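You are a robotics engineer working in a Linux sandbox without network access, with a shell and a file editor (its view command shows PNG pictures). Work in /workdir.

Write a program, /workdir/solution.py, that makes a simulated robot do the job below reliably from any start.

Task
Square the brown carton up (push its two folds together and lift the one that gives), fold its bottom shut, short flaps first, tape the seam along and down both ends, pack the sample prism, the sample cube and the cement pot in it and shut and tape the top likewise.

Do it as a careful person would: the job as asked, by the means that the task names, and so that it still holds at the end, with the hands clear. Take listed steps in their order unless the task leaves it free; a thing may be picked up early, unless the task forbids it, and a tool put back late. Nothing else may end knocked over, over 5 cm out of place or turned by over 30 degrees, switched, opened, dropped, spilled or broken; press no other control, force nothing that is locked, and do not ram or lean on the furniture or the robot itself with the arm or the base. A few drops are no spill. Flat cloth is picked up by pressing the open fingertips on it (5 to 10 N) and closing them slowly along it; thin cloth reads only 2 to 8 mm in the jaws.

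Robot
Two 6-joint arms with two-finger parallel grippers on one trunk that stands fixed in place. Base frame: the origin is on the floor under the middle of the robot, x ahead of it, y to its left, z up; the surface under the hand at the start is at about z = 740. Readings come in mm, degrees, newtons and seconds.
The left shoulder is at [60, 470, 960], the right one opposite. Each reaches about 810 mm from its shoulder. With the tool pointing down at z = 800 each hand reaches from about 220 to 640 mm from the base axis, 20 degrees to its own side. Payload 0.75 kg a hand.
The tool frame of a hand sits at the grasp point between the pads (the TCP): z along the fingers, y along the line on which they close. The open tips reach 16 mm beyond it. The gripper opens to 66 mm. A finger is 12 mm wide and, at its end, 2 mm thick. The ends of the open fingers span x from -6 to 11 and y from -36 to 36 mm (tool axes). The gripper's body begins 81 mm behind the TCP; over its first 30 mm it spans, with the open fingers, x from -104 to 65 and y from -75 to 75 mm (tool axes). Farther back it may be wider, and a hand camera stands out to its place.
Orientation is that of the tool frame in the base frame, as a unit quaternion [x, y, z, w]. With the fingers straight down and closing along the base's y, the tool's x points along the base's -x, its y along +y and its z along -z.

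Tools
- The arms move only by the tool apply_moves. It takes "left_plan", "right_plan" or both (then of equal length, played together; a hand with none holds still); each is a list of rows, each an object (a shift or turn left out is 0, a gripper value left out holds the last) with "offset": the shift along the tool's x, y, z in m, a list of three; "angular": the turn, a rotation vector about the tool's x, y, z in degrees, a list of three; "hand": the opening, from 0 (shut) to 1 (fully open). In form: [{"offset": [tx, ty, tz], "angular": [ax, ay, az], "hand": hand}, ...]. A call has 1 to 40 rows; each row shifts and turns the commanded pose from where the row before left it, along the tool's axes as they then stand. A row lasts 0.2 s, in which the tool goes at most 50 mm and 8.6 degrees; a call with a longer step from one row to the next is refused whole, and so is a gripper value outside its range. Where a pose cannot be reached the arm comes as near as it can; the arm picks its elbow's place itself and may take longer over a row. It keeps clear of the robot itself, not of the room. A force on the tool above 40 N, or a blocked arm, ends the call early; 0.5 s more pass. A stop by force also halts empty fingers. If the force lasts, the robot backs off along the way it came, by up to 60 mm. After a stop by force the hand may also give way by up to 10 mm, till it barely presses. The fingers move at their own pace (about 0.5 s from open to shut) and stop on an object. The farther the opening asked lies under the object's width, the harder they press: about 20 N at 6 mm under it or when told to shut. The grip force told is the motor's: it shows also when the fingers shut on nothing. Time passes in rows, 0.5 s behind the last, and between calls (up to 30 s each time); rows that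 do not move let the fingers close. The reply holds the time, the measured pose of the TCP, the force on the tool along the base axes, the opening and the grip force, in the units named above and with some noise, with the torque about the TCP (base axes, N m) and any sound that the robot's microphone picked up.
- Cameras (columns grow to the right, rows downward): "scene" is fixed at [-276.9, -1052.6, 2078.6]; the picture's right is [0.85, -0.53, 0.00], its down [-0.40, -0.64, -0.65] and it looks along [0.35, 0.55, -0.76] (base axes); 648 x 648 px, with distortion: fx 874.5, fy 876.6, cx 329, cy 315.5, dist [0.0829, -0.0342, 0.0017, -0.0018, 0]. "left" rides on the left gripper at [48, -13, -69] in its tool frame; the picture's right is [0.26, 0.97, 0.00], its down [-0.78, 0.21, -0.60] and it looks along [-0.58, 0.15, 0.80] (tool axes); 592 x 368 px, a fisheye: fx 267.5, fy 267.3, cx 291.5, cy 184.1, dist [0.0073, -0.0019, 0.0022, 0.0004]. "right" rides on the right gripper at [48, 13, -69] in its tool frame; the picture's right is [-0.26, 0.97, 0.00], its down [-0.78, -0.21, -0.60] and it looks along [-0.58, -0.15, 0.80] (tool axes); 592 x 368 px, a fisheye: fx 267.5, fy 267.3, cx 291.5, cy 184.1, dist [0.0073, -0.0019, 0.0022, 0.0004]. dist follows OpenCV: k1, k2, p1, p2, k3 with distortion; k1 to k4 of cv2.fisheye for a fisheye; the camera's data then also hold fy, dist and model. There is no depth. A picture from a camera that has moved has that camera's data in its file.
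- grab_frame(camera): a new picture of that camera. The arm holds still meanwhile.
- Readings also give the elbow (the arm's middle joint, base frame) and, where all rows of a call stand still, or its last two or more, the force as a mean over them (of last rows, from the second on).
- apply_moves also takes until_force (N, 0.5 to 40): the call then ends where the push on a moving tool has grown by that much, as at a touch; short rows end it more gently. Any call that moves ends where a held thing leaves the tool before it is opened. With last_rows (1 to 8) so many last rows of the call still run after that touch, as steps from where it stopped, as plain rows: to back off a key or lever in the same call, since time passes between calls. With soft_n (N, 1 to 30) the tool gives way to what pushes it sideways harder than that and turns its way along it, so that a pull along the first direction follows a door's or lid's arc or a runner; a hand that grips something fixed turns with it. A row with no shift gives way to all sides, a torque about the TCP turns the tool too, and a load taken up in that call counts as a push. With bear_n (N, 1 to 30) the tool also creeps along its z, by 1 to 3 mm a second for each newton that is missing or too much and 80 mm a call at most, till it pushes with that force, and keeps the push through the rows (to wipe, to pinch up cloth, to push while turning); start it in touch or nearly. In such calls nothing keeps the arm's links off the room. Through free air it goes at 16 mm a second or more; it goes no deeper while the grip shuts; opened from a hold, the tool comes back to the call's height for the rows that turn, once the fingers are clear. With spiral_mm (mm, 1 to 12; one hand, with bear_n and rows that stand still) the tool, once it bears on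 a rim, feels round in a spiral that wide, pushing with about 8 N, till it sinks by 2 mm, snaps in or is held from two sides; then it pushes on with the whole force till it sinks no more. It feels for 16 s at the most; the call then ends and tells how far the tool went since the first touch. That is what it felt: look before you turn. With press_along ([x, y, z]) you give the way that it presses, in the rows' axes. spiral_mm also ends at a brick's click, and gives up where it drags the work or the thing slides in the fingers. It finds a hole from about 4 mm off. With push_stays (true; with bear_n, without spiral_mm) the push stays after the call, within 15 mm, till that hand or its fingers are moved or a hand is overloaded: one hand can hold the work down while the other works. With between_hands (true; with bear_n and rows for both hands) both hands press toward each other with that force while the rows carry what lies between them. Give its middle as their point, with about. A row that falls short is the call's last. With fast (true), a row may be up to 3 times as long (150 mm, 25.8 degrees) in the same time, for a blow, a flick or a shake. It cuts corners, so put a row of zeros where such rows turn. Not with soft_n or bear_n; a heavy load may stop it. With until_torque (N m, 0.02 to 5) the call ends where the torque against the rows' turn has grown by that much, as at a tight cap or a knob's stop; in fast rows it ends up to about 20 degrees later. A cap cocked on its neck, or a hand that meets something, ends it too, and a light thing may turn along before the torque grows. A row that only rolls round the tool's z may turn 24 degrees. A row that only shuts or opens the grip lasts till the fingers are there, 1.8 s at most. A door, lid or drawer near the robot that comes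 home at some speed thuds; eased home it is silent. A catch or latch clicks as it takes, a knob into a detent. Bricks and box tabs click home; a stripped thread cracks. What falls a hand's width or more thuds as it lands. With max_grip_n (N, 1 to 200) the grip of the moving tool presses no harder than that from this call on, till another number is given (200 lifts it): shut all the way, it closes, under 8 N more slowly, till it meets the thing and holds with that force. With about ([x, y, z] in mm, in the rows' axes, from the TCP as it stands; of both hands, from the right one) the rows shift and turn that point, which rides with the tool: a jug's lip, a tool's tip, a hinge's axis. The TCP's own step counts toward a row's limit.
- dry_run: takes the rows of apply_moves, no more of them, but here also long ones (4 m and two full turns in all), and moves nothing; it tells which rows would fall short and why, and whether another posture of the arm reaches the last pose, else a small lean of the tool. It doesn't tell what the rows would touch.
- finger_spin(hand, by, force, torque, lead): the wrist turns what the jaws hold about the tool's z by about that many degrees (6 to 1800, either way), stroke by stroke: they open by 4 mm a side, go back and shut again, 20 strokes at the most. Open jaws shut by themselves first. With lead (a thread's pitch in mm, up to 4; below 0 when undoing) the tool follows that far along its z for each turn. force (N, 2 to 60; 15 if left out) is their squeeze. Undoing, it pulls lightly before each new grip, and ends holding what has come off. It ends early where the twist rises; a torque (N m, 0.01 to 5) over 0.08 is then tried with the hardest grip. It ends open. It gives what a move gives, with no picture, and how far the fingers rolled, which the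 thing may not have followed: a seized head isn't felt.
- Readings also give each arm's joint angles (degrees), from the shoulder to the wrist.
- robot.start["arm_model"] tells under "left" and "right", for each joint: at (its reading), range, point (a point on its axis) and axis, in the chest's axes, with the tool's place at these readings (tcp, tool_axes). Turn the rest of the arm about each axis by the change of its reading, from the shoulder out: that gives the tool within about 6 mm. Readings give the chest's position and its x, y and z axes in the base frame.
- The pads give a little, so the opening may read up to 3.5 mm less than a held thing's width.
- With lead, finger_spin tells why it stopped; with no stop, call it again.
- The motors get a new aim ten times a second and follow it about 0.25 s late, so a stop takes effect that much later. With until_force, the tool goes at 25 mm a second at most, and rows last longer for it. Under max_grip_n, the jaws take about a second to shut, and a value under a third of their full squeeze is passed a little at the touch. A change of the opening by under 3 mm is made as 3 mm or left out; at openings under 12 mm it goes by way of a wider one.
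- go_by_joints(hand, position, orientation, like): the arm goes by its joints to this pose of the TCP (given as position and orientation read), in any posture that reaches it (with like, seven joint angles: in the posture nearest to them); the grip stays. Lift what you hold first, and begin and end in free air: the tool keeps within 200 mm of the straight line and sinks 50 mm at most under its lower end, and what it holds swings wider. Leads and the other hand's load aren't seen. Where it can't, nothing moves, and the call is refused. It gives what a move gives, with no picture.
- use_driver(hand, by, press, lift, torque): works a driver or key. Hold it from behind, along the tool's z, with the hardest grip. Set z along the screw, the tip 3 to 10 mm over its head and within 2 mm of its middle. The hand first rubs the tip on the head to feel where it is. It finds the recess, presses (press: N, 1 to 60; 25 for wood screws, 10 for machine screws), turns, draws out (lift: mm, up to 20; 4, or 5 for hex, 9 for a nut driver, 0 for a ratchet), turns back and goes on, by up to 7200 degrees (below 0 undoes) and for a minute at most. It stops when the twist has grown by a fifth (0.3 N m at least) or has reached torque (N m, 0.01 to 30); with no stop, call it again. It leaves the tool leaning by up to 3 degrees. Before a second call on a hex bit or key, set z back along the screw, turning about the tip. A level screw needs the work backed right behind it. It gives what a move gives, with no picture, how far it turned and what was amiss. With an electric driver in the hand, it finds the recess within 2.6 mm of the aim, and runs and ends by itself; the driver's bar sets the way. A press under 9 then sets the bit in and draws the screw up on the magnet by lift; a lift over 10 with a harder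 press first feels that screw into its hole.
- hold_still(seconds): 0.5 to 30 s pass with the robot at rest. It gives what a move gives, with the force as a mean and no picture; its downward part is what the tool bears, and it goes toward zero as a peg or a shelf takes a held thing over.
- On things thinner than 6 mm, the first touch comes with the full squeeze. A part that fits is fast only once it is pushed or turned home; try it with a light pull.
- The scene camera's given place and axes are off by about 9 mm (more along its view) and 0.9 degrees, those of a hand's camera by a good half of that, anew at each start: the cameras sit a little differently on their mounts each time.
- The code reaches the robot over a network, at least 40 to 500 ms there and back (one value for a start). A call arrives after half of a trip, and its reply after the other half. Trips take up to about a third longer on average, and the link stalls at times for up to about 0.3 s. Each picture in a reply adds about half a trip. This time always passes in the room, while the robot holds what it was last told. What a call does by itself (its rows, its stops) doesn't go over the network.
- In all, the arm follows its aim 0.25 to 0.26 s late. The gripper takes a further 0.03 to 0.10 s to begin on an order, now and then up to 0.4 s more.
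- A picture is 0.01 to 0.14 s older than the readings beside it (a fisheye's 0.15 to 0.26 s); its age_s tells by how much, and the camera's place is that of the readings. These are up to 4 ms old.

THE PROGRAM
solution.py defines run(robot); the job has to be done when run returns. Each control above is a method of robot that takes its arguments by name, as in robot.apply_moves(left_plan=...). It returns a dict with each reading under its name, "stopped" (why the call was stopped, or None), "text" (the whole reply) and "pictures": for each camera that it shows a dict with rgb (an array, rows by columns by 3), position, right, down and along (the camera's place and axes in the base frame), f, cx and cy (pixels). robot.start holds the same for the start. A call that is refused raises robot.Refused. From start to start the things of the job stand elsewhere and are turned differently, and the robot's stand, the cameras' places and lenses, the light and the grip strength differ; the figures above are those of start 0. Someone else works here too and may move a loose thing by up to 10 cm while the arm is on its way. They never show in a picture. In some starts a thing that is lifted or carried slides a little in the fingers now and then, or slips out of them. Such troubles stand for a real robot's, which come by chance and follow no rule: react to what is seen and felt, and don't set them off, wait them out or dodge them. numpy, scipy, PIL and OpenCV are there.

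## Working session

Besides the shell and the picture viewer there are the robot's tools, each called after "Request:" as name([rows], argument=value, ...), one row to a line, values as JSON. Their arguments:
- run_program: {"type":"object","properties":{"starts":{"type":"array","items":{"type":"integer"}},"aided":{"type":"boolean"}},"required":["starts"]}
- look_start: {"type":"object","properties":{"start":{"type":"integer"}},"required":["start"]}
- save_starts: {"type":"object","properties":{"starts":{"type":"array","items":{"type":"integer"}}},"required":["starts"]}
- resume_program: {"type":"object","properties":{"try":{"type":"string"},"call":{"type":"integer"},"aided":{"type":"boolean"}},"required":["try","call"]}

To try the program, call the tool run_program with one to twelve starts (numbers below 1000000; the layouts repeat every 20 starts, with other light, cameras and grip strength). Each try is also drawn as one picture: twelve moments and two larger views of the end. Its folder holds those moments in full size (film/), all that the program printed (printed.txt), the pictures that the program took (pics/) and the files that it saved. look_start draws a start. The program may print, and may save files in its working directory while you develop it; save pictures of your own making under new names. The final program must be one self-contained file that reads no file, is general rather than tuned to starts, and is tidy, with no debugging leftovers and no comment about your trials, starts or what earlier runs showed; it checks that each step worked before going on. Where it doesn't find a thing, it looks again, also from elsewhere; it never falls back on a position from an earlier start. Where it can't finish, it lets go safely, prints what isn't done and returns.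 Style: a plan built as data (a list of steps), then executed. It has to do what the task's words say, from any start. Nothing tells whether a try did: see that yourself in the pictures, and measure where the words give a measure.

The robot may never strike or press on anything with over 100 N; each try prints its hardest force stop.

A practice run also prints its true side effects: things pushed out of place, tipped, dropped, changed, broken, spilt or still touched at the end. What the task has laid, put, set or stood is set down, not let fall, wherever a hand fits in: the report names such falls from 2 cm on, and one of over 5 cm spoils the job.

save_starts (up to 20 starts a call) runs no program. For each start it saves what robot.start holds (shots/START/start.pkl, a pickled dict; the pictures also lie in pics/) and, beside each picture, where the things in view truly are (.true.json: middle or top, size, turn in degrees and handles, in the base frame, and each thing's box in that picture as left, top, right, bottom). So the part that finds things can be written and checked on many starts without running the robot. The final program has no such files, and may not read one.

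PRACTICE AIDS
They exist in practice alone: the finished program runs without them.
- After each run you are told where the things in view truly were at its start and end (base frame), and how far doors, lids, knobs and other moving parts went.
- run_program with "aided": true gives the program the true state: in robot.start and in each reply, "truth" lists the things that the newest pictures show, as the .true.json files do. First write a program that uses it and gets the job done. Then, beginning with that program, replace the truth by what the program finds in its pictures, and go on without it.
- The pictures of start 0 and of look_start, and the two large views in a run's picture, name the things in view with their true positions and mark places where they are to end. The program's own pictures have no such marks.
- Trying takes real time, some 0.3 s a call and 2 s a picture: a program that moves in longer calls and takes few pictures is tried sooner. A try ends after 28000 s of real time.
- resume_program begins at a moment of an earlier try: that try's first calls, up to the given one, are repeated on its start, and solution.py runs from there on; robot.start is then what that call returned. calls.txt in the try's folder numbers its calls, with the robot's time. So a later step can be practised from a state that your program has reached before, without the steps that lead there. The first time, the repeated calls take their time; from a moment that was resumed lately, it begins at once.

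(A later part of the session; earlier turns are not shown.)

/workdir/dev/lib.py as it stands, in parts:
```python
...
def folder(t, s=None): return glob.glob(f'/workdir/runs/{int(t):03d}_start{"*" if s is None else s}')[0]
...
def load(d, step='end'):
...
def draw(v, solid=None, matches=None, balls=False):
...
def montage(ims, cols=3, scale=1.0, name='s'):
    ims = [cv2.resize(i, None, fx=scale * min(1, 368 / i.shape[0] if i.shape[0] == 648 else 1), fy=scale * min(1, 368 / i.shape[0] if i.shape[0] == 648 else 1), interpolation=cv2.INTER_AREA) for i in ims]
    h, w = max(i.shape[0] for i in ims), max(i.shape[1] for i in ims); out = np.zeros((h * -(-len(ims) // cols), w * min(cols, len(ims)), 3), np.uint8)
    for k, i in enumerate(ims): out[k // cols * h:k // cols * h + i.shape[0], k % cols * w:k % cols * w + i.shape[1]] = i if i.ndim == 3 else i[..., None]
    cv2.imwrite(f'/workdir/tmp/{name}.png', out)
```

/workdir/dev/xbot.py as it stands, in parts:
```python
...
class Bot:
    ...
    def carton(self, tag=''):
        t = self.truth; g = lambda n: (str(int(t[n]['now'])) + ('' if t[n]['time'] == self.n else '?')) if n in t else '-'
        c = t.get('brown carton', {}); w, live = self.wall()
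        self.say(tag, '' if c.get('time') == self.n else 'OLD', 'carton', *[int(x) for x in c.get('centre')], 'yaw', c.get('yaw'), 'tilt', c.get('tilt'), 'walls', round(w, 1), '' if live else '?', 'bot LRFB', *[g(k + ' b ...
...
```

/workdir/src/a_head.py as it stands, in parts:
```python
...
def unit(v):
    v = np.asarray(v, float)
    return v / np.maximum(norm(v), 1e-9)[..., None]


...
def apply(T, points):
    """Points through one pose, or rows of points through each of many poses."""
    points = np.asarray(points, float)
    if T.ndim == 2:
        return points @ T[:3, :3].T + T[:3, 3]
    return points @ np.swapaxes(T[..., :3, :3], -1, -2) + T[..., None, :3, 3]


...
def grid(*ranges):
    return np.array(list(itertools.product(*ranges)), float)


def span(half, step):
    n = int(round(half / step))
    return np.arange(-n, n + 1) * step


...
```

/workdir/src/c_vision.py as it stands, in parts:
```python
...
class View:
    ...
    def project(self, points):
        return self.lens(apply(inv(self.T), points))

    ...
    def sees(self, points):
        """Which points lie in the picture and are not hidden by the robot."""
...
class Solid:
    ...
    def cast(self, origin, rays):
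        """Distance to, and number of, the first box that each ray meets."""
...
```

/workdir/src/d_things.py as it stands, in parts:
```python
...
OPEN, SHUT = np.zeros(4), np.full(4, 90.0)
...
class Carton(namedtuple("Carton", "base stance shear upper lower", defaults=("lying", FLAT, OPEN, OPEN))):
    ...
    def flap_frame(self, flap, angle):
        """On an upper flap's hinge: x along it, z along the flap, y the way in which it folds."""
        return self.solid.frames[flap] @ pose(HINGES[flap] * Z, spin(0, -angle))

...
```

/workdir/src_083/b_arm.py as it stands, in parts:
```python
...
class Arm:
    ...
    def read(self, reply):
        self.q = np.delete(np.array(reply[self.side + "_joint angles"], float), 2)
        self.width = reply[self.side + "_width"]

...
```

```bash
cd /workdir && cat src/d_things.py
```

```text
# -------------------------------------------------------------------------------------- things

# The carton's frame sits in its middle: x toward the right wall, y toward the far wall, z along
# the tube. Walls and flaps are listed near, right, far, left.
HALF_LONG, HALF_WIDE, BOARD, FLAP = 120.0, 85.0, 3.5, 86.2
HINGES = vec(55.5, 52, 55.5, 52)
FLAT = 2.2                                              # the angle between the walls of the flat carton
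SQUARE = 88.0                                           # that angle as shut flaps hold it
NEAR, RIGHT, FAR, LEFT = range(4)
OPEN, SHUT = np.zeros(4), np.full(4, 90.0)


def carton_shape(shear, upper=OPEN, lower=OPEN):
    wide = HALF_WIDE * heading(shear)
    corners = np.array([-HALF_LONG * X - wide, HALF_LONG * X - wide, HALF_LONG * X + wide, -HALF_LONG * X + wide])
    sides = np.roll(corners, -1, 0) - corners
    inward = np.cross(Z, unit(sides))
    walls = pose(corners + sides / 2 - inward * BOARD / 2, np.stack([unit(sides), inward, np.tile(Z, (4, 1))], -1))
    frames, halves = [walls], [np.column_stack([norm(sides) / 2, [BOARD / 2] * 4, HINGES])]
    for end, angles in ((1, upper), (-1, lower)):
        frames.append(walls @ pose(end * HINGES[:, None] * Z, spin(0, -end * angles)) @ pose(end * FLAP / 2 * Z))
        halves.append(np.column_stack([norm(sides) / 2 - 2.5, [BOARD / 2] * 4, [FLAP / 2] * 4]))
    return Solid(np.vstack(frames), np.vstack(halves), ["brown"] * 12)


def nudged(T, x):
    """A level pose moved by x[0], x[1] on the table and turned by x[2] about its own origin."""
    return pose(T[:3, 3] + (x[0], x[1], 0), spin(2, x[2]) @ T[:3, :3])


def table_moves(T, reach, step, turn, turn_step):
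    """Rigid moves of a thing at T over the table."""
    x = grid(span(reach, step), span(reach, step), span(turn, turn_step))
    return pose(T[:3, 3] + x * (1, 1, 0), spin(2, x[:, 2])) @ pose(-T[:3, 3])


class Carton(namedtuple("Carton", "base stance shear upper lower", defaults=("lying", FLAT, OPEN, OPEN))):
    """The carton: `base` is on the table under its middle or, as it lies, under its lowest wall's."""

    @property
    def frame(self):
        if self.stance == "lying":
            return self.base @ pose((HALF_WIDE * cosd(self.shear), 0, BOARD + HALF_WIDE * sind(self.shear)), spin(0, 90))
        return self.base @ pose({"bottom up": 141.5, "upright": 58.0}[self.stance] * Z)

    @property
    def along(self):
        return self.base[:3, 0]

    @property
    def solid(self):
        return carton_shape(self.shear, self.upper, self.lower).at(self.frame)

    @property
    def bounds(self):
        return carton_shape(self.shear, self.upper, self.lower).bounds(self.frame)

    def varied(self, x):
        return self._replace(base=nudged(self.base, x), shear=self.shear + x[3], upper=self.upper + x[4:])

    def fitted(self, views, reach):
        """The carton as the pictures show it within `reach` of here, and the fit."""
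        carton = self
        for far, turn in ((reach, 30), (18, 6))[reach <= 18:]:
            moves = table_moves(carton.frame, far, far / 9, turn, turn / 4)
            carton = carton._replace(base=moves[sweep(views, carton.solid, moves, far / 9)] @ carton.base)
        tube = self.shear != FLAT
        free = np.r_[1, 1, 1, tube and self.upper[NEAR] != 90 and self.lower[NEAR] != 90, tube & (self.upper != 90)]
        found = fit(views, lambda x: carton.varied(x * free).solid, (8, 8, 4, 6, 3, 3, 3, 3), slack=2)
        return carton.varied(found.x * free), found

    def flap_frame(self, flap, angle):
        """On an upper flap's hinge: x along it, z along the flap, y the way in which it folds."""
        return self.solid.frames[flap] @ pose(HINGES[flap] * Z, spin(0, -angle))

    def shows_raised(self, views, flap, gun):
        """Whether the pictures show brown where a flap that is taken for shut would stick out if it were not."""
        body = self.solid if gun is None else self.solid + GUN.at(gun)
        body.halves += 4
        for angle in range(5, 80, 10):
            points, shares = apply(self.flap_frame(flap, angle), grid(span(110, 10), (0,), range(15, 85, 7))), []
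            for view in views:
                eye = view.T[:3, 3]
                uv = view.project(points[view.sees(points) & np.isinf(body.cast(eye, unit(points - eye))[0])])
                if len(uv) > 7:
                    shares.append(np.mean((view.sample("brown", uv) > 0.075) & (view.sample("light", uv) > 0.15)))
            log('   raised?', flap, angle, np.round(shares, 2))  #dev
            if shares and min(shares) > 0.8:
                return True
        return False


def find_sheet(views):
    """Roughly where the flat carton lies."""
    plane = TopView((0, 800), (-700, 400), 6)
    brown = plane.votes(views, "brown", TABLE + 5, 0.075)
    score, x, y, yaw = plane.peaks(range(-180, 0, 3), lambda yaw: plane.respond(
        brown, yaw, 300, lambda u, v: contrast(rectangle(u, v, 205, 142), rectangle(u, v, 235, 172))))[0]
    log('sheet score', score)  #dev
    if score < 0.25:
        raise Trouble("the flat carton is not to be seen")
    return level(x, y, TABLE, yaw) @ pose(-HALF_WIDE * X)


# A good's frame stands on the table under its middle; the hand closes along its y.
Good = namedtuple("Good", "name half weight solid")
PRISM = Good("sample prism", vec(80, 20, 20), 5.5, block((0, 0, 20), (80, 20, 20), "grey"))
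CUBE = Good("sample cube", vec(25, 25, 25), 2.7, block((0, 0, 25), (25, 25, 25), "grey"))
POT = Good("cement pot", vec(27, 27, 23), 1.0, drum((0, 0, 43), 26.2, 2.9, "red") + drum((0, 0, 19), 25.5, 19, "", 4))
GOODS = (POT, PRISM, CUBE)

# The tape gun's frame is on the table under its middle as it lies, x from the handle to the roller.
ROLL, ROLLER, GUN_CENTRE = vec(34.5, 9.5, 32), vec(141, -52, 31), vec(15, -5, 22)
HANDLE = vec(-89.5, -17, 30)
GUN = (drum(ROLL, 52, 24, "orange") + drum(ROLL, 35.5, 24.5, "blue") + drum(ROLLER, 12, 25, "", 3)
       + block((106, -12.5, 32), (51, 0.3, 24), "orange", -61) + block((12, -6.5, 2.5), (52, 29.5, 1.5), "")
       + block((86, -20, 2.5), (50, 20, 1.5), "", -41) + block((48, -33, 2.5), (88, 9, 1.5), "", -8.5)
       + block(HANDLE, (63.5, 10.5, 11), "blue") + block(HANDLE, (63.5, 9, 14.5), "blue")
       + block(HANDLE, (63.5, 5.5, 16), "blue") + block((-33, -17, 12), (7, 10, 8), "blue"))
HELD_GUN = GUN + drum(ROLLER, 12.3, 24, "orange", 4)    # from the side, the tape is seen round the roller
# How it can rest on the table: face up, face down, on either edge, and on its head.
GUN_RESTS = [pose(height * Z, spin(1, -slope) @ spin(0, roll)) for height, slope, roll in
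             ((0, 0, 0), (56, 3.7, 180), (46, 7, 90), (48.5, 21, -90), (85, -49, -90))]
GUN_BALLS = np.array([(*ROLL, 58), (*ROLLER, 28), (100, -25, 30, 34), (-60, -17, 30, 20), (-100, -17, 30, 20),
                      (-138, -17, 30, 20)])


def fit_on_table(views, solid, guess, reach=0, close=False):
    """A solid's pose on the table near a guess, which may be off by `reach`; and the fit."""
    if reach:
        moves = table_moves(guess, reach, reach / 7, 10, 2.5)
        guess = moves[sweep(views, solid.at(guess), moves, reach / 7)] @ guess
    reaches, step, slack = ((5, 3, 2), 4, 1) if close else ((7, 4, 3), 6, 0)
    found = fit(views, lambda x: solid.at(nudged(guess, x)), (8, 8, 8), reaches, step, slack)
    return nudged(guess, found.x), found


def good_candidates(views, good, plane):
    """Poses at which the pictures show something like a good's top."""
    top = TABLE + 2 * good.half[2]
    if good is POT:
        red = plane.votes(views, "red", top, 0.08)
        found = plane.peaks([0], lambda yaw: plane.respond(
            red, yaw, 45, lambda u, v: contrast(np.hypot(u, v) < 25, np.hypot(u, v) < 42)), 2)
    else:
        grey = np.clip(plane.median(views, "grey", top), -0.1, 0.16)
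        a, b = good.half[:2]

        def edge(normal, half, other):
            def weigh(u, v):
                depth, along = half - (u, v, -u, -v)[normal], (v, u)[normal % 2]
                strip = (np.abs(along) < other - 2) & (np.abs(depth) < 9)
                return contrast(strip & (depth > 2), strip & (depth < -2))
            return weigh

        def score_at(yaw):
            sides = [plane.respond(grey, yaw, a + 20, edge(k, *((a, b), (b, a))[k % 2])) for k in range(4)]
            return np.minimum(np.array(sides), 0.03).sum(0) + np.min(sides, 0)

        found = plane.peaks(range(0, 180 if a > b else 90, 5), score_at, 4)
    return [level(x, y, TABLE, yaw) for _, x, y, yaw in found]


def find_good(views, good, plane, others=()):
    """A good's pose on the table, or None; `others` are (good, pose) of those known to lie elsewhere."""
    best, place = 0.5, None
    for guess in good_candidates(views, good, plane):
        T, found = fit_on_table(views, good.solid, guess)
        log('   candidate', good.name, T[:2, 3], yaw_of(T), found.count, found.share)  #dev
        apart = all(box_distance(P, other.half, T[:3, 3]) > good.half[1] - 6 for other, P in others)
        if apart and found.count >= 14 and found.share > best:
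            best, place = found.share, T
    return place


def find_gun(views):
    """The pose of the tape gun on the table, found by its blue handle and its roll; or None."""
    plane = TopView((100, 800), (-950, 200), 5)
    votes = lru_cache(None)(lambda tint, z: plane.votes(views, tint, z, {"blue": 0.12, "orange": 0.06}[tint]))
    marks = [("blue", HANDLE + along * X) for along in span(50, 20)] + [("orange", ROLL + 44 * heading(a)) for a in (0, 90, 270)]
    fits = []
    for rest in GUN_RESTS:
        def score_at(yaw):
            points = [(tint, apply(level(0, 0, TABLE, yaw) @ rest, mark)) for tint, mark in marks]
            return sum(np.roll(votes(tint, round(p[2], -1)), np.rint(-p[:2] / plane.cell).astype(int), (0, 1)) for tint, p in points)

        _, x, y, yaw = plane.peaks(range(0, 360, 6), score_at)[0]
        guess = level(x, y, TABLE, yaw) @ rest
        fits += [fit_on_table(views, GUN, turned(guess, Z, turn, apply(guess, HANDLE)), 28) for turn in (0, 180)]
    place, found = max(fits, key=lambda pair: merit(pair[1], 0.45))
    log('   gun', place[:3, 3], yaw_of(place), place[2, :3], found.count, found.share, [int(merit(f, 0.45)) for T, f in fits])  #dev
    on_roll = sum((GUN.tints[match.box] == "orange").sum() for match in found.matches)
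    log('    on roll', on_roll)  #dev
    return place if merit(found, 0.45) > 30 and on_roll > 0.2 * found.count else None


def find_table_edges(views):
    """The least x and the greatest y of the table top, where its colour ends."""
    plane = TopView((180, 640), (-120, 560), 4)
    warmth, light = (plane.median(views, name, TABLE) for name in ("brown", "grey"))
    across = np.median(warmth[plane.xs > 300], 0)
    fall = across[:-4] - across[4:]
    left = plane.ys[2:-2][np.argmax(fall * (plane.ys[2:-2] > 150))] if fall.max() > 0.012 else plane.ys[-1]
    strip = (plane.ys > 0) & (plane.ys < left - 20)
    change = np.median((np.abs(warmth[3:] - warmth[:-3]) * 3 + np.abs(light[3:] - light[:-3]))[:, strip], 1)
    edges = plane.xs[1:-2][(change > 0.06) & (plane.xs[1:-2] < 330)]
    log('   table', fall.max(), change.max())  #dev
    return (edges.max() if len(edges) else plane.xs[0]), left


class Calibration:
    """Finds the errors of arms and cameras, and the flat carton's pose, from sights of its outline."""

    def __init__(self, rig, sheet):
        self.rig, self.guess, self.sheet, self.sights = rig, sheet, sheet, []
        self.x = np.zeros(45)
        self.sigma = np.r_[ERROR_SPREAD, ERROR_SPREAD, 9, 9, 14, 1, 1, 1, 40, 40, 6]

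    def add(self, view):
        """Takes a picture in, if the carton's outline is found in it."""
        solid = Carton(self.sheet).solid
        eye = pose(view.T[:3, 3], view.T[:3, :3])
        reach = 9 if view.fisheye else 2.5
        turns = grid(span(reach, reach / 10), span(reach, reach / 10), span(6, 3))
        moves = eye @ pose(NONE, from_rotvec(turns)) @ inv(eye)
        solid = solid.at(moves[sweep([view], solid, moves)])
        found = fit([view], lambda x: solid.at(eye @ small(x) @ inv(eye)), (15, 15, 15, 4, 4, 4), (14, 10, 6, 4, 3))
        if found.share < 0.7 or found.count < 40:
            return False
        m = found.matches[0]
        self.sights.append((view, apply(inv(self.sheet), Carton(self.sheet).solid.points(m.box, m.local)), m))
        for scale in (20, 4, 1):
            self.x = robust_fit(self.misses, self.x, self.sigma, scale, 2)
        self.install(self.x)
        return True

    def install(self, x):
        for arm, errors in zip(self.rig.arms.values(), (x[:18], x[18:36])):
            if not np.array_equal(errors, arm.errors):
                arm.set_errors(errors)
        self.rig.scene_shift, self.sheet = small(x[36:42]), nudged(self.guess, x[42:])

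    def update(self, view):
        """Gives a picture its camera's pose by the errors as now known."""
        arm = self.rig.arms.get(view.camera)
        view.T = arm.tool(view.q) @ arm.mount if arm else view.given @ self.rig.scene_shift
        return view

    def misses(self, x):
        self.install(x)
        return np.concatenate([((self.update(view).project(apply(self.sheet, points)) - m.uv) * m.normal).sum(1)
                               for view, points, m in self.sights])

    def agreement(self):
        """For each picture, the share of its edge points that are in accord with the rest."""
        close = np.abs(self.misses(self.x)) < 2
        ends = np.cumsum([len(points) for _, points, _ in self.sights])
        return np.array([part.mean() for part in np.split(close, ends[:-1])])

    def weed(self):
        """Leaves out the pictures that disagree with the rest; gives for each picture whether it was kept."""
        kept = self.agreement() > 0.75
        self.sights = list(itertools.compress(self.sights, kept))
        self.x = robust_fit(self.misses, self.x, self.sigma, 1, 4) if kept.any() else self.x
        self.install(self.x)
        return kept

    def postures(self, side):
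        """Joint angles from which a hand sees the carton, each as unlike the earlier ones as can be."""
        middle = apply(self.sheet, (HALF_WIDE + 50 * SIGN[side], 0, 0))
        places = middle + grid(span(210, 70), span(280, 70), (200, 270, 340))
        places = places[(norm(places - middle) < 400) & (norm(places - middle) > 240)]
        q, _ = self.rig.viewpoints(side, middle, places, room=45)
        q = q[(np.abs(q[:, 3]) < 115) & (np.abs(q[:, 5]) < 150)]
        weights = vec(2, 2, 1.5, 1, 1, 0.6)
        novelty = norm((q - HOME) * weights)
        chosen = q[np.argmin(novelty)]
        while True:
            yield chosen
            novelty = np.minimum(novelty, norm((q - chosen) * weights))
            chosen = q[np.argmax(novelty)]
```

```bash
cd /workdir && cat dev/lib.py dev/patch.py; cat dev/s
```

```text
"""exec this: the program's names, plus loaders for the views of a try"""
import glob, os, json, pickle
exec(''.join(open(f).read() for f in sorted(glob.glob('/workdir/src/[a-z]_*.py'))) + open('/workdir/dev/patch.py').read())
def log(*a): print(*[round(float(x), 2) if isinstance(x, (float, np.floating)) else x for x in a]) if VERBOSE[0] else None
VERBOSE = [True]
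def folder(t, s=None): return glob.glob(f'/workdir/runs/{int(t):03d}_start{"*" if s is None else s}')[0]
class NoRobot:
    class Refused(Exception): pass
    start = pickle.load(open('/workdir/shots/0/start.pkl', 'rb'))
def load(d, step='end'):
    D = pickle.load(open(d + '/dev.pkl', 'rb')); job = Job(NoRobot)
    restore(job, pickle.loads([s for s in D['states'] if s[0].startswith(step)][-1][2]))
    files = sorted(glob.glob(d + '/pics/*.png'), key=lambda f: int(os.path.basename(f).split('_')[0]))
    files = files[len(files) - len(D['views']):]; views = []
    for e, f in zip(D['views'], files):
        assert e['camera'] in os.path.basename(f), (e['camera'], f)
        v = View.__new__(View); vars(v).update(e); v.tints = {}; v.rgb = cv2.imread(f)[:, :, ::-1].copy(); views.append(v)
    return job, views
def draw(v, solid=None, matches=None, balls=False):
    im = v.rgb[:, :, ::-1].copy()
    if solid is not None:
        for p in outline_in(v, solid, 5).uv: cv2.circle(im, tuple(np.round(p * 4).astype(int)), 3, (0, 255, 0), -1, cv2.LINE_AA, 2)
    if matches is not None:
        for p in matches.uv: cv2.circle(im, tuple(np.round(p).astype(int)), 1, (0, 0, 255), -1)
    if balls:
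        g = grid(range(6, im.shape[1], 8), range(6, im.shape[0], 8)); s = v.sees(v.T[:3, 3] + v.rays(g) * 1500)
        for p in g[~s]: cv2.circle(im, tuple(p.astype(int)), 1, (255, 0, 255), -1)
    cv2.putText(im, f'{v.n} {v.camera[0]}', (4, 16), 0, .5, (0, 255, 255), 1)
    return im
def montage(ims, cols=3, scale=1.0, name='s'):
    ims = [cv2.resize(i, None, fx=scale * min(1, 368 / i.shape[0] if i.shape[0] == 648 else 1), fy=scale * min(1, 368 / i.shape[0] if i.shape[0] == 648 else 1), interpolation=cv2.INTER_AREA) for i in ims]
    h, w = max(i.shape[0] for i in ims), max(i.shape[1] for i in ims); out = np.zeros((h * -(-len(ims) // cols), w * min(cols, len(ims)), 3), np.uint8)
    for k, i in enumerate(ims): out[k // cols * h:k // cols * h + i.shape[0], k % cols * w:k % cols * w + i.shape[1]] = i if i.ndim == 3 else i[..., None]
    cv2.imwrite(f'/workdir/tmp/{name}.png', out)


# ---- development only
import pickle, traceback, time as _time
np.set_printoptions(precision=2, suppress=True, linewidth=220)
DEV = dict(n=0, truth={}, states=[], views=[], calls=[], out=None, clock=0)
def log(*a):
    if DEV['out'] is None: DEV['out'] = open('log.txt', 'w')
    print(f"[{DEV['n']}]", *[round(float(x), 2) if isinstance(x, (float, np.floating)) else x for x in a], file=DEV['out']); DEV['out'].flush()
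def take_truth(reply):
    for t in reply.get('truth') or []: DEV['truth'][t['name'].replace('brown carton ', '')] = dict(t, time=DEV['n'])
def record(rig, control, r):
    DEV['n'] += 1; take_truth(r); DEV['clock'] = r.get('clock', DEV['clock'])
    extra = {k: str(v)[:130] for k, v in r.items() if k not in ('text', 'truth', 'pictures', 'clock', 'taken', 'arm_model', 'stops so far') and not k.startswith(('left_', 'right_', 'chest', 'stopped in')) and 'allow a turn' not in k and v is not None}
    if extra: log('  !', extra)
    DEV['last'] = {k: v for k, v in r.items() if k not in ('pictures', 'truth')} if 'left_width' in r else DEV.get('last')
def keep_view(rig, view):
    view.n = DEV['n']
    DEV['views'].append({k: v for k, v in vars(view).items() if k not in ('rgb', 'tints')} | dict(truth=dict(DEV['truth']), step=DEV.get('step'), tools={s: a.tool() for s, a in rig.arms.items()}))
def true(name):
    t = DEV['truth'].get(name)
    return t and dict(t, age=DEV['n'] - t['time'])
def brief(name):
    t = true(name)
    return t and ' '.join(f'{k[:4]} {t[k]}' for k in ('centre', 'yaw', 'tilt', 'now') if k in t) + (f" OLD{t['age']}" if t['age'] else '')
def flaps(end):
    return [(lambda t: t and (str(int(t['now'])) + '?' * bool(t['age'])))(true(f'{w} {end} flap')) for w in ('front', 'right', 'back', 'left')]
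def truth_place(name, place, found=None):
    log('  seen', name, place[:2, 3], yaw_of(place), found and (found.count, round(found.share, 2)), '| true', brief(name))
def truth_hold(job, good):
    T = job.left.tool() @ job.holds['left'][1]; log('  held', good.name, apply(T, good.half[2] * Z), 'width', job.left.width, '| true', brief(good.name))
def truth_carton(c, found=None, reach=None, hands=''):
    near = c.solid.frames[0 if c.stance != 'upright' else 2, :3, 3]; w = true('right wall')
    log('  carton', c.stance, c.base[:2, 3], yaw_of(c.base), 'shear', c.shear, np.round(c.upper).astype(int), found and (reach, ''.join(h[0] for h in hands), found.count, round(found.share, 2)), 'front wall', np.round(near), '| true', brief('brown carton'), w and w['now'], *flaps('top' if c.stance == 'upright' else 'bottom'))
def state_of(job):
    keep = {k: v for k, v in vars(job).items() if k not in ('robot', 'arms', 'left', 'right')}
    return dict(job=dict(keep, carton=job.carton and tuple(job.carton), turning=job.turning and tuple(job.turning), holds={s: (getattr(g, 'name', g), H) for s, (g, H) in job.holds.items()}), arms={s: dict(vars(a)) for s, a in job.arms.items()}, n=DEV['n'], truth=DEV['truth'])
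def restore(job, st):
    vars(job).update(st['job']); job.carton = job.carton and Carton(*job.carton); job.turning = job.turning and Carton(*job.turning); job.holds = {s: ({x.name: x for x in GOODS}.get(g, g), H) for s, (g, H) in job.holds.items()}; DEV['n'] = st['n']; DEV['truth'] = st['truth']
    if np.shape(job.seat) == (4, 4): job.seat = SEAT
    for s, a in job.arms.items(): vars(a).update(st['arms'][s])
def mark(job, name):
    DEV['states'].append((name, DEV['n'], pickle.dumps(state_of(job))))
def skip_step(job, number, step):
    DEV['job'] = job
    if 'RESUME' in globals() and not DEV.get('resumed'):
        if step.name != RESUME[0]: return True
        DEV['resumed'] = True; restore(job, pickle.loads(RESUME[2]))
    if DEV.get('stopped'): return True
    DEV['step'] = step.name; mark(job, step.name); log('=====', step.name, 'clock', int(DEV['clock']), 'cpu', int(_time.process_time()))
    if step.name == globals().get('UNTIL'): DEV['stopped'] = True; return True
_run = run
def run(robot):
    take_truth(robot.start)
    try: _run(robot)
    except Exception:
        log(traceback.format_exc()); print(traceback.format_exc()[-400:])
    if 'job' in DEV: mark(DEV['job'], 'end')
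    log('end clock', int(DEV['clock']), 'cpu', int(_time.process_time()))
    pickle.dump({k: DEV[k] for k in ('states', 'views')}, open('dev.pkl', 'wb'))
def true_hold(job, T=None, g=None):
    """gun in the right tool, from the truth"""
    g = g or true('blue tape gun'); T = job.right.tool() if T is None else T; c = apply(inv(T), g['centre']); h = apply(inv(T), g['handles'][0])
    d = c - h; gx = unit(d - Y * (d @ Y)); R = np.column_stack([gx, Y, np.cross(gx, Y)]) @ rot(Z, np.degrees(np.arcsin(d @ Y / 94.5) - np.arcsin(17 / 94.5)))
    return pose(c - R @ vec(0, 0, 29), R)
def hold_text(H):
    return f"pivot {atand(H[0, 0], H[2, 0]):.1f} inplane {np.degrees(np.arcsin(H[1, 0])):.1f} twist {np.degrees(np.arcsin(H[1, 2])):.1f} grip {apply(inv(H), PINCH_POINT)} roller {apply(H, ROLLER)}"
def truth_gun(job, found=None):
    log('  hold', hold_text(job.holds['right'][1]), found and (found.count, round(found.share, 2)), 'w', job.right.width, *(['| true', hold_text(true_hold(job)), true('blue tape gun')['age']] if true('blue tape gun') else []))
def truth_roller(job, w):
    G = job.right.tool() @ job.holds['right'][1]; p = apply(inv(job.carton.frame) @ G, ROLLER); H = job.holds['right'][1]
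    t = true('blue tape gun'); c = true('inside top'); C = level(*c['centre'][:2], job.carton.frame[2, 3], (c['yaw'] + 180) % 180 - 180) if c else job.carton.frame
    q = t and apply(inv(C) @ job.right.tool() @ true_hold(job), ROLLER)
    log('  roll', tuple(round(float(x), 1) if x % 1 else int(x) for x in w), f'sw {job.seat[0]:.1f}/{atand(true_hold(job)[0, 0], true_hold(job)[2, 0]):.1f} rk {job.seat[1]:.1f}' if t else '', 'at', np.round(p), 'pitch', round(atand(G[2, 0], -G[:3, 0] @ job.carton.along)), 'true', t and np.round(q), job.heard, brief('brown carton'), *flaps('top' if job.carton.stance == 'upright' else 'bottom')[::2])
#!/bin/bash
# dev/s TRY : per start, the last step, troubles and sounds
for d in $(ls -dv /workdir/runs/$(printf %03d $1)_start*); do
  echo "$(basename $d): $(grep '=====' $d/log.txt | tail -1 | cut -c1-60) | $(tail -1 $d/log.txt)"
  grep -E "TROUBLE|Trouble:|Error|stopped'|thud" $d/log.txt | cut -c1-${W:-170} | head -${N:-8} | sed 's/^/     /'
done
```

```bash
cd /workdir && cat > tmp/a.py <<'E'
exec(open('dev/lib.py').read())
ims=[]
for s,n in ((3,1150),(5,906)):
    job,views=load(folder(91,s))
    vs=[v for v in views if n-3<=v.n<=n]
    print([(v.n,v.camera) for v in vs])
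    c=job.carton._replace(upper=SHUT)
    for v in vs[-3:]:
        im=draw(v,c.solid)
        pts=apply(c.flap_frame(2,55), grid(span(110, 10), (0,), range(15, 85, 7)))
        body=c.solid; body.halves+=4; eye=v.T[:3,3]
        uv=v.project(pts[v.sees(pts)&np.isinf(body.cast(eye,unit(pts-eye))[0])])
        for p in uv: cv2.circle(im,tuple(np.round(p).astype(int)),1,(0,0,255),-1)
        ims.append(im)
montage(ims,3,0.8)
E
python3 tmp/a.py
```

```text
[(1148, 'scene'), (1150, 'right')]
[(904, 'scene'), (906, 'right')]
```

View /workdir/tmp/s.png

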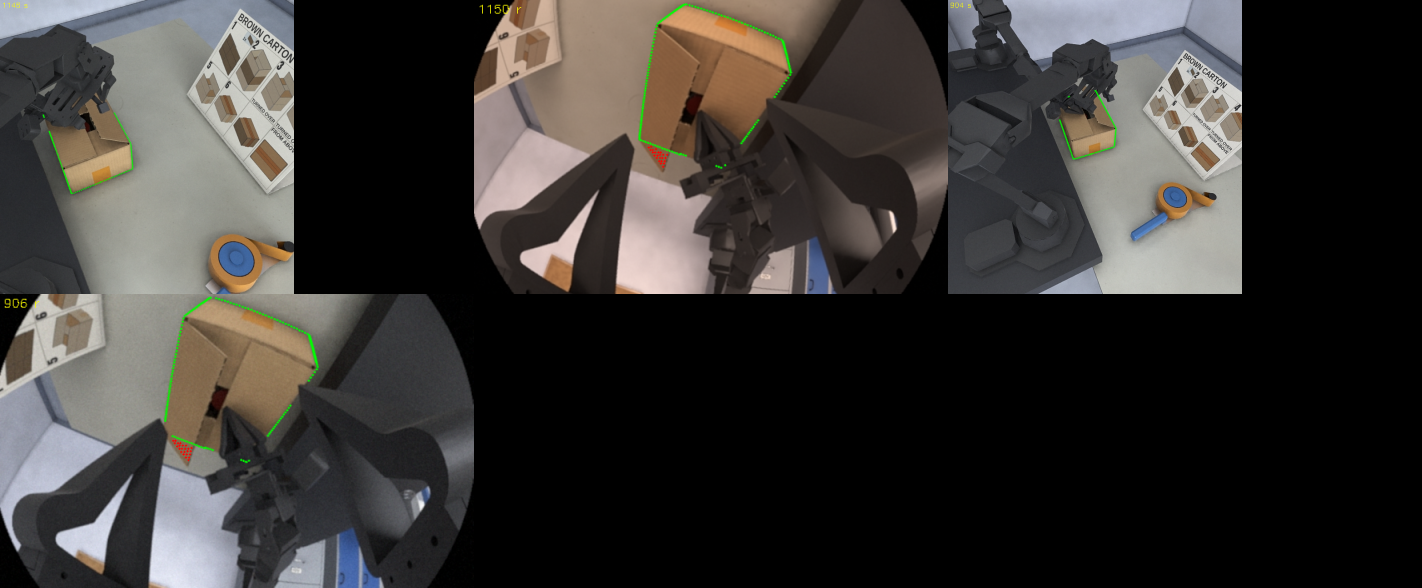

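```bash
cd /workdir && for s in 2 3 5 6; do echo "-- $s"; grep -E 'crossing|  held \[|=====.*shut|not held' runs/091_start$s/log.txt | cut -c1-120; done; grep -B12 -A3 '^\[1150\]   held \[' runs/091_start3/log.txt | cut -c1-230
```

```text
-- 2
[344] ===== shut bottom clock 608 cpu 60
[400]   crossing 0.7 [ 7.78  4.56 64.53]
[401]   crossing 0.7 [ 7.86  5.52 56.77]
[409]   held [ 8.94  9.92 57.41]
[628] ===== shut bottom clock 1051 cpu 95
[715] ===== shut bottom clock 1197 cpu 114
[791] ===== shut bottom clock 1341 cpu 124
[866] ===== shut bottom clock 1484 cpu 135
-- 3
[634] ===== shut bottom clock 860 cpu 94
[691]   crossing 0.7 [ 7.42  4.54 60.87]
[692]   crossing 0.7 [ 6.1   6.16 57.39]
[700]   held [ 5.23  8.39 58.  ]
[1063] ===== shut top clock 1433 cpu 135
[1140]   crossing 0.7 [13.12 -0.21 63.68]
[1141]   crossing 1.51 [12.39  3.07 63.74]
[1142]   crossing 0.7 [11.04  4.38 56.54]
[1150]   held [ 5.31 -2.32 56.43]
[1150] TROUBLE the long flaps are not held shut
[1150] ===== shut top clock 1541 cpu 139
[1188]   crossing 0.7 [13.17  0.46 63.89]
[1189]   crossing 1.4 [10.97  6.68 64.39]
[1190]   crossing 0.47 [ 9.96  7.7  57.47]
[1198]   held [ 6.97  8.64 56.24]
-- 5
[389] ===== shut bottom clock 600 cpu 66
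[444]   crossing 0.7 [ 9.9  -2.62 62.81]
[445]   crossing 1.7 [ 5.02  9.65 66.7 ]
[446]   crossing 0.02 [ 3.85 11.51 56.31]
[454]   held [ 4.59 15.02 56.32]
[810] ===== shut top clock 1197 cpu 107
[896]   crossing 0.7 [13.56 -1.81 63.62]
[897]   crossing 1.7 [12.19  2.56 64.42]
[898]   crossing 0.7 [10.34  4.15 55.78]
[906]   held [ 4.27 -3.63 55.45]
[906] TROUBLE the long flaps are not held shut
[906] ===== shut top clock 1322 cpu 111
[945]   crossing 0.7 [12.55 -0.17 63.06]
[946]   crossing 1.5 [ 9.15  8.23 63.85]
[947]   crossing 0.24 [ 7.45  9.67 55.54]
[955]   held [ 7.31 10.18 55.47]
-- 6
[324] ===== shut bottom clock 500 cpu 59
[378]   crossing 0.7 [ 7.92  3.34 63.84]
[379]   crossing 0.7 [ 7.7   4.57 56.81]
[387]   held [12.15  8.27 57.43]
[745] ===== shut top clock 1099 cpu 101
[818]   crossing 0.7 [13.53 -0.24 64.46]
[819]   crossing 1.51 [ 9.77  7.29 64.71]
[820]   crossing 0.38 [ 8.54  8.72 56.5 ]
[828]   held [ 7.94  9.33 56.87]
[1130]   fold 16 l lag 3.8 f 4.5 e [-4.43 -1.54 -1.05] 90 90 12 90 cent [392.0, -79.0, 797.0] yaw -96.0 tilt 90
[1131]   fold 24 l lag 3.0 f 5.9 e [-3.09  0.37  0.33] 90 90 15 90 cent [399.0, -80.0, 797.0] yaw -93.0 tilt 90
[1132]   fold 32 l lag 1.5 f 7.0 e [-2.35  0.96 -1.06] 90 90 24 90 cent [399.0, -80.0, 797.0] yaw -93.0 tilt 90
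[1133]   fold 42 l lag -1.6 f 7.6 e [ 0.05  1.65 -2.6 ] 90 90 37 90 cent [399.0, -80.0, 797.0] yaw -93.0 tilt 90
[1134]   fold 54 l lag -2.0 f 7.9 e [ 1.06  2.1  -1.88] 90 90 51 90 cent [399.0, -80.0, 797.0] yaw -93.0 tilt 90
[1135]   fold 66 l lag -3.4 f 8.0 e [ 1.7   2.45 -3.12] 90 90 65 90 cent [399.0, -80.0, 797.0] yaw -93.0 tilt 90
[1136]   fold 78 l lag -2.7 f 7.5 e [ 1.25  2.6  -2.6 ] 90 90 78 90 cent [399.0, -80.0, 797.0] yaw -93.0 tilt 90
[1137]   fold 88 l lag -3.9 f 7.1 e [ 0.33  3.05 -3.92] 90 90 90 90 cent [399.0, -80.0, 797.0] yaw -93.0 tilt 90
[1140]   crossing 0.7 [13.12 -0.21 63.68]
[1141]   crossing 1.51 [12.39  3.07 63.74]
[1142]   crossing 0.7 [11.04  4.38 56.54]
[1150]   carton upright [313.91 -81.31] -93.95 shear 92.0 [90 90 90 90] (18, 'r', 190, 0.94) front wall [401. -84. 798.] | true cent [399.0, -80.0, 797.0] yaw -93.0 tilt 90 87.9 53 90 90 90
[1150]   held [ 5.31 -2.32 56.43]
[1150]    raised? 0 5 [0.12]
[1150]    raised? 0 15 [0.]
[1150]    raised? 0 25 [0.]
```

```bash
cd /workdir && cat src/e_job.py src/z_plan.py
```

```text
# ------------------------------------------------------------------------------ what is known

GOODS_PLANE = TopView((190, 760), (-200, 440), 3)
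# Where the cameras look for the goods and for the gun, and from above where.
GOODS_OUTLOOKS = (((320, 20), (300, 50)), ((310, 230), (290, 240)), ((530, 240), (480, 260)),
                  ((560, 50), (470, 120)), ((430, 140), (390, 170)))
GUN_OUTLOOKS = (((450, -560), (400, -500)), ((450, -620), (400, -700)))


class Job(Rig):
    """The rig with what is known of the things."""

    def __init__(self, robot):
        super().__init__(robot)
        self.left, self.right = self.arms.values()
        self.unknown = {}                               # regions in which things may stand unseen
        self.edges = None                               # the table's least x and greatest y
        self.carton = None
        self.places = {}                                # of the goods on the table
        self.packed = {}                                # of the goods in the carton, in its base's frame
        self.gun = self.gun_home = None                 # where the gun lies, and where it lay at first
        self.holds = {}                                 # of held things, in the tool frame
        self.seat = None                                # how the held gun sits between the pads
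        self.turning = None                             # the other stance that the carton may have while it is turned
        self.pressing = False                           # whether the left hand holds the long flaps shut

    def obstacles(self):
        boxes = {**super().obstacles(), **self.unknown}
        boxes.update({good.name: good.solid.bounds(self.places[good.name]) for good in GOODS if good.name in self.places})
        if self.carton:
            boxes["carton"] = self.carton.bounds
        if self.gun is not None:
            boxes["gun"] = GUN.bounds(self.gun)
        return boxes

    def forget_hold(self, side):
        arm = self.arms[side]
        arm.load, arm.contact, arm.cargo = (0.0, NONE), FINGERTIP, np.zeros((0, 4))
        del self.holds[side]

    def spot(self, stance):
        """The base pose at which both arms can work on the carton in a stance."""
        x = np.clip(self.edges[0] + 85, 332, 345)
        if stance == "lying":
            gun, half = GUN.bounds(self.gun_home)
            return level(x, np.clip(gun[1, 3] + np.abs(gun[1, :3]) @ half + 355, -140, -70), TABLE, -90)
        return level(x, -130, TABLE, -90) if stance == "bottom up" else level(x - 3, -80, TABLE, -90)

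    def tour(self, side, outlooks, attempt):
        """Pictures of the table from above; each further attempt looks from other places."""
        aside = 70 * min(attempt, 1) * heading(100 + 130 * attempt)
        views = [self.look("scene")]
        for target, wish in outlooks:
            try:
                views.append(self.look_at(side, vec(*target, TABLE), vec(*wish, 1065) + aside))
            except Trouble:
                continue
        return views

    def find_goods(self, goods):
        for good in goods:
            self.places.pop(good.name, None)
        self.unknown["low"] = (pose((500, 0, TABLE)), vec(500, 900, 60))
        for attempt in range(3):
            views = self.tour("left", GOODS_OUTLOOKS, attempt)
            self.edges = self.edges or find_table_edges(views)
            for good in goods:
                others = [(other, self.places[other.name]) for other in GOODS if other.name in self.places]
                if good.name not in self.places and (place := find_good(views, good, GOODS_PLANE, others)) is not None:
                    self.places[good.name] = place
                    truth_place(good.name, place)  #dev
            missing = [good.name for good in goods if good.name not in self.places]
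            if not missing:
                del self.unknown["low"]
                return
        raise Trouble(f"the {' and the '.join(missing)} cannot be found")

    def find_gun(self):
        self.grip("right", 1)
        for attempt in range(3):
            place = find_gun(self.tour("right", GUN_OUTLOOKS, attempt))
            if place is not None:
                self.gun = place
                truth_place('blue tape gun', place)  #dev
                return
        raise Trouble("the tape gun cannot be found")

    def measure_carton(self, *hands, guesses=None):
        """Measures the carton with the scene camera and the cameras of hands, as they stand; gives the pictures."""
        views = [self.look(camera) for camera in ("scene",) + hands]
        best, rating, share = None, 0, 0
        for reach in (18, 130):
            for guess in guesses or [self.carton]:
                carton, found = guess.fitted(views, reach)
                truth_carton(carton, found, reach, hands)  #dev
                expected = not guesses and gap(carton.frame, guess.frame)[0] < 8
                found = found._replace(share=found.share + 0.1 * expected)
                if found.count > 25 and merit(found, 0.58) > 1.05 * rating:
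                    best, rating, share = carton, merit(found, 0.58), found.share
            if share > 0.78:
                break
        if best is None:
            raise Trouble("the carton is not to be seen as expected")
        self.carton = best
        return views

    def look_round_carton(self, sides=SIDES, guesses=None):
        """Measures the carton from well above its ends."""
        centre = (guesses or [self.carton])[0].frame[:3, 3]
        for attempt in range(2):
            for side in sides:
                self.face(side, centre, centre + (60 * attempt, -(230 - 70 * attempt) * SIGN[side], 300))
            try:
                return self.measure_carton(*sides, guesses=guesses)
            except Trouble:
                if attempt:
                    raise

    def approach(self, poses, opening=0, wrist_up=False):
        """Takes hands to poses(carton), and measures the carton from there until it stays as expected."""
        for _ in range(3):
            before, targets = self.carton.frame, poses(self.carton)
            for side, T in targets.items():
                if opening is not None and abs(self.arms[side].width / 66 - opening) > 0.1:
                    self.grip(side, opening)
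                self.travel(side, T, wrist_up)
            try:
                self.measure_carton(*targets)
            except Trouble:
                self.look_round_carton(tuple(targets))
                continue
            distance, angle = gap(before, self.carton.frame)
            if distance < 15 and angle < 6:
                return
        raise Trouble("the carton does not stay in its place")


def calibrate(job):
    """Finds the flat carton, and by many looks at it the errors of arms and cameras."""
    job.unknown["beyond"] = (pose((650, 0, 870)), vec(200, 900, 140))
    for side, arm in job.arms.items():
        job.swing(side, np.maximum(arm.q - (0, 12, 0, 0, 0, 0), LIMITS[:, 0] + 5))
    job.go_home()
    views = [job.look("scene")]
    for side in SIDES:
        views.append(job.look_at(side, vec(380, -180 - 60 * SIGN[side], TABLE), vec(300, -180 - 150 * SIGN[side], 1180)))
        job.go_home(side)
    sheet = find_sheet(views[:1] * 2 + views)
    far = apply(sheet, grid((-120, 290), (142,), (0,)))[:, 0].max()
    job.unknown = {"beyond": (pose((far + 300, -250, 870)), vec(300, 350, 140)), "low": (pose((500, 0, TABLE)), vec(500, 900, 60))}
    calibration = Calibration(job, sheet)
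    for view in views:
        calibration.add(calibration.update(view))
    for side in SIDES:
        sights = 0
        for q in itertools.islice(calibration.postures(side), 18):
            try:
                job.travel(side, q)
            except Trouble:
                continue
            sights += calibration.add(job.look(side))
            if sights == 10:
                break
        job.go_home(side)
        if sights < 6:
            raise Trouble(f"the {side} camera has too few sights of the carton")
    calibration.add(job.look("scene"))
    agreement = calibration.agreement()  #dev
    kept = calibration.weed()
    log('agreement', agreement.min(), agreement.mean(), len(agreement), 'errors', job.left.errors, job.right.errors, calibration.x[36:])  #dev
    if not (kept[0] and kept[-1] and kept.mean() > 0.85):
        raise Trouble("the sights of the carton disagree")
    job.carton = Carton(calibration.sheet)
    truth_carton(job.carton)  #dev


def survey(job):
    job.find_goods(GOODS)
    job.go_home("left")
    job.find_gun()
    job.gun_home = job.gun
    job.go_home("right")


# ---------------------------------------------------------------------------------------- plan

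# After trouble in a step the robot regroups and goes on from the step named as `again`, or from the same one.
# A step that finds its work done passes.
Step = namedtuple("Step", "name action arguments again", defaults=((), None))
PLAN = [
    Step("calibrate", calibrate),
    Step("survey", survey),
    Step("make room", make_room),
    Step("open", open_carton),
    Step("square", square_up, again="open"),
    Step("stand", stand_bottom_up, again="open"),
    Step("centre bottom", centre_carton),
    Step("shut bottom", shut_bottom, again="centre bottom"),
    Step("take gun", take_gun, again="centre bottom"),
    Step("tape bottom", tape_seam, again="centre bottom"),
    Step("gun back", put_gun_back),
    Step("check bottom", check_tape, again="centre bottom"),
    Step("turn upright", turn_upright),
    Step("centre top", centre_carton),
    Step("pack prism", pack, (PRISM,), again="centre top"),
    Step("pack cube", pack, (CUBE,), again="centre top"),
    Step("pack pot", pack, (POT,), again="centre top"),
    Step("shut top", shut_top, again="centre top"),
    Step("take gun again", take_gun, again="centre top"),
    Step("tape top", tape_seam, again="centre top"),
    Step("gun back again", put_gun_back),
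    Step("check top", check_tape, again="centre top"),
    Step("hands clear", Job.go_home),
]
TRIES = 4


def withdraw(job, side):
    """Draws a hand back from whatever it is at, and up."""
    arm = job.arms[side]
    with suppress(Trouble):
        job.move(speed=5, **{side: arm.goal})
    if side not in job.holds and arm.width > 5:
        job.grip(side, 1)
    for _ in range(3):
        back, up = -45 * arm.goal[:3, 2], 60 * Z
        ways = ((up, up / 2 + back), (up,), (back,)) if back[2] > 20 else ((back, up), (back,), (up,))
        for steps in ways if job.clearance(side, arm.aim) < 20 else ():
            with suppress(Trouble):
                job.shift(side, *steps, speed=12)
                break


def let_go(job):
    """Sets down what the hands still hold and takes them out of the way, but for one that holds the seam."""
    job.call("hold_still", seconds=2)
    for side in [side for side in job.holds if job.arms[side].width < 10]:
        job.forget_hold(side)
    log('  let go', job.pressing, job.carton and apply(inv(job.carton.frame), job.left.tip))  #dev
    if job.pressing and abs(apply(inv(job.carton.frame), job.left.tip)[2] - TOP) > 9:
        job.pressing = False
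        job.relax("left")
    free = SIDES[job.pressing:]
    for side in free:
        withdraw(job, side)
    if "left" in job.holds:
        good, hold = job.holds["left"]
        put_down(job, free_spot(job, good, job.left.goal @ hold, [(2, working_room(job))]))
    if "right" in job.holds:
        lay_gun_down(job)
    job.go_home(*free)


def regroup(job):
    """Frees the hands after trouble, and finds again what may have moved."""
    let_go(job)
    if job.gun_home is None:
        return
    if not job.pressing:
        find_carton(job)
        lost = [good for good in GOODS if good.name not in job.places and good.name not in job.packed]
        if lost:
            job.find_goods(lost)


def run(robot):
    job, troubles, number, upset = Job(robot), Counter(), 0, False
    while number < len(PLAN) and max(troubles.values(), default=0) < TRIES:
        step = PLAN[number]
        if skip_step(job, number, step): number += 1; continue  #dev
        try:
            if upset:
                regroup(job)
                upset = False
            step.action(job, *step.arguments)
            number += 1
        except Trouble as trouble:
            log('TROUBLE', trouble)  #dev
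            print(f"{step.name}: {trouble}")
            troubles[step.name] += 1
            if step.again and not upset:
                number = [other.name for other in PLAN].index(step.again)
            upset = True
    if number < len(PLAN):
        job.pressing = False
        with suppress(Trouble):
            let_go(job)
        print("not done:", "; ".join(step.name for step in PLAN[number:]))
```

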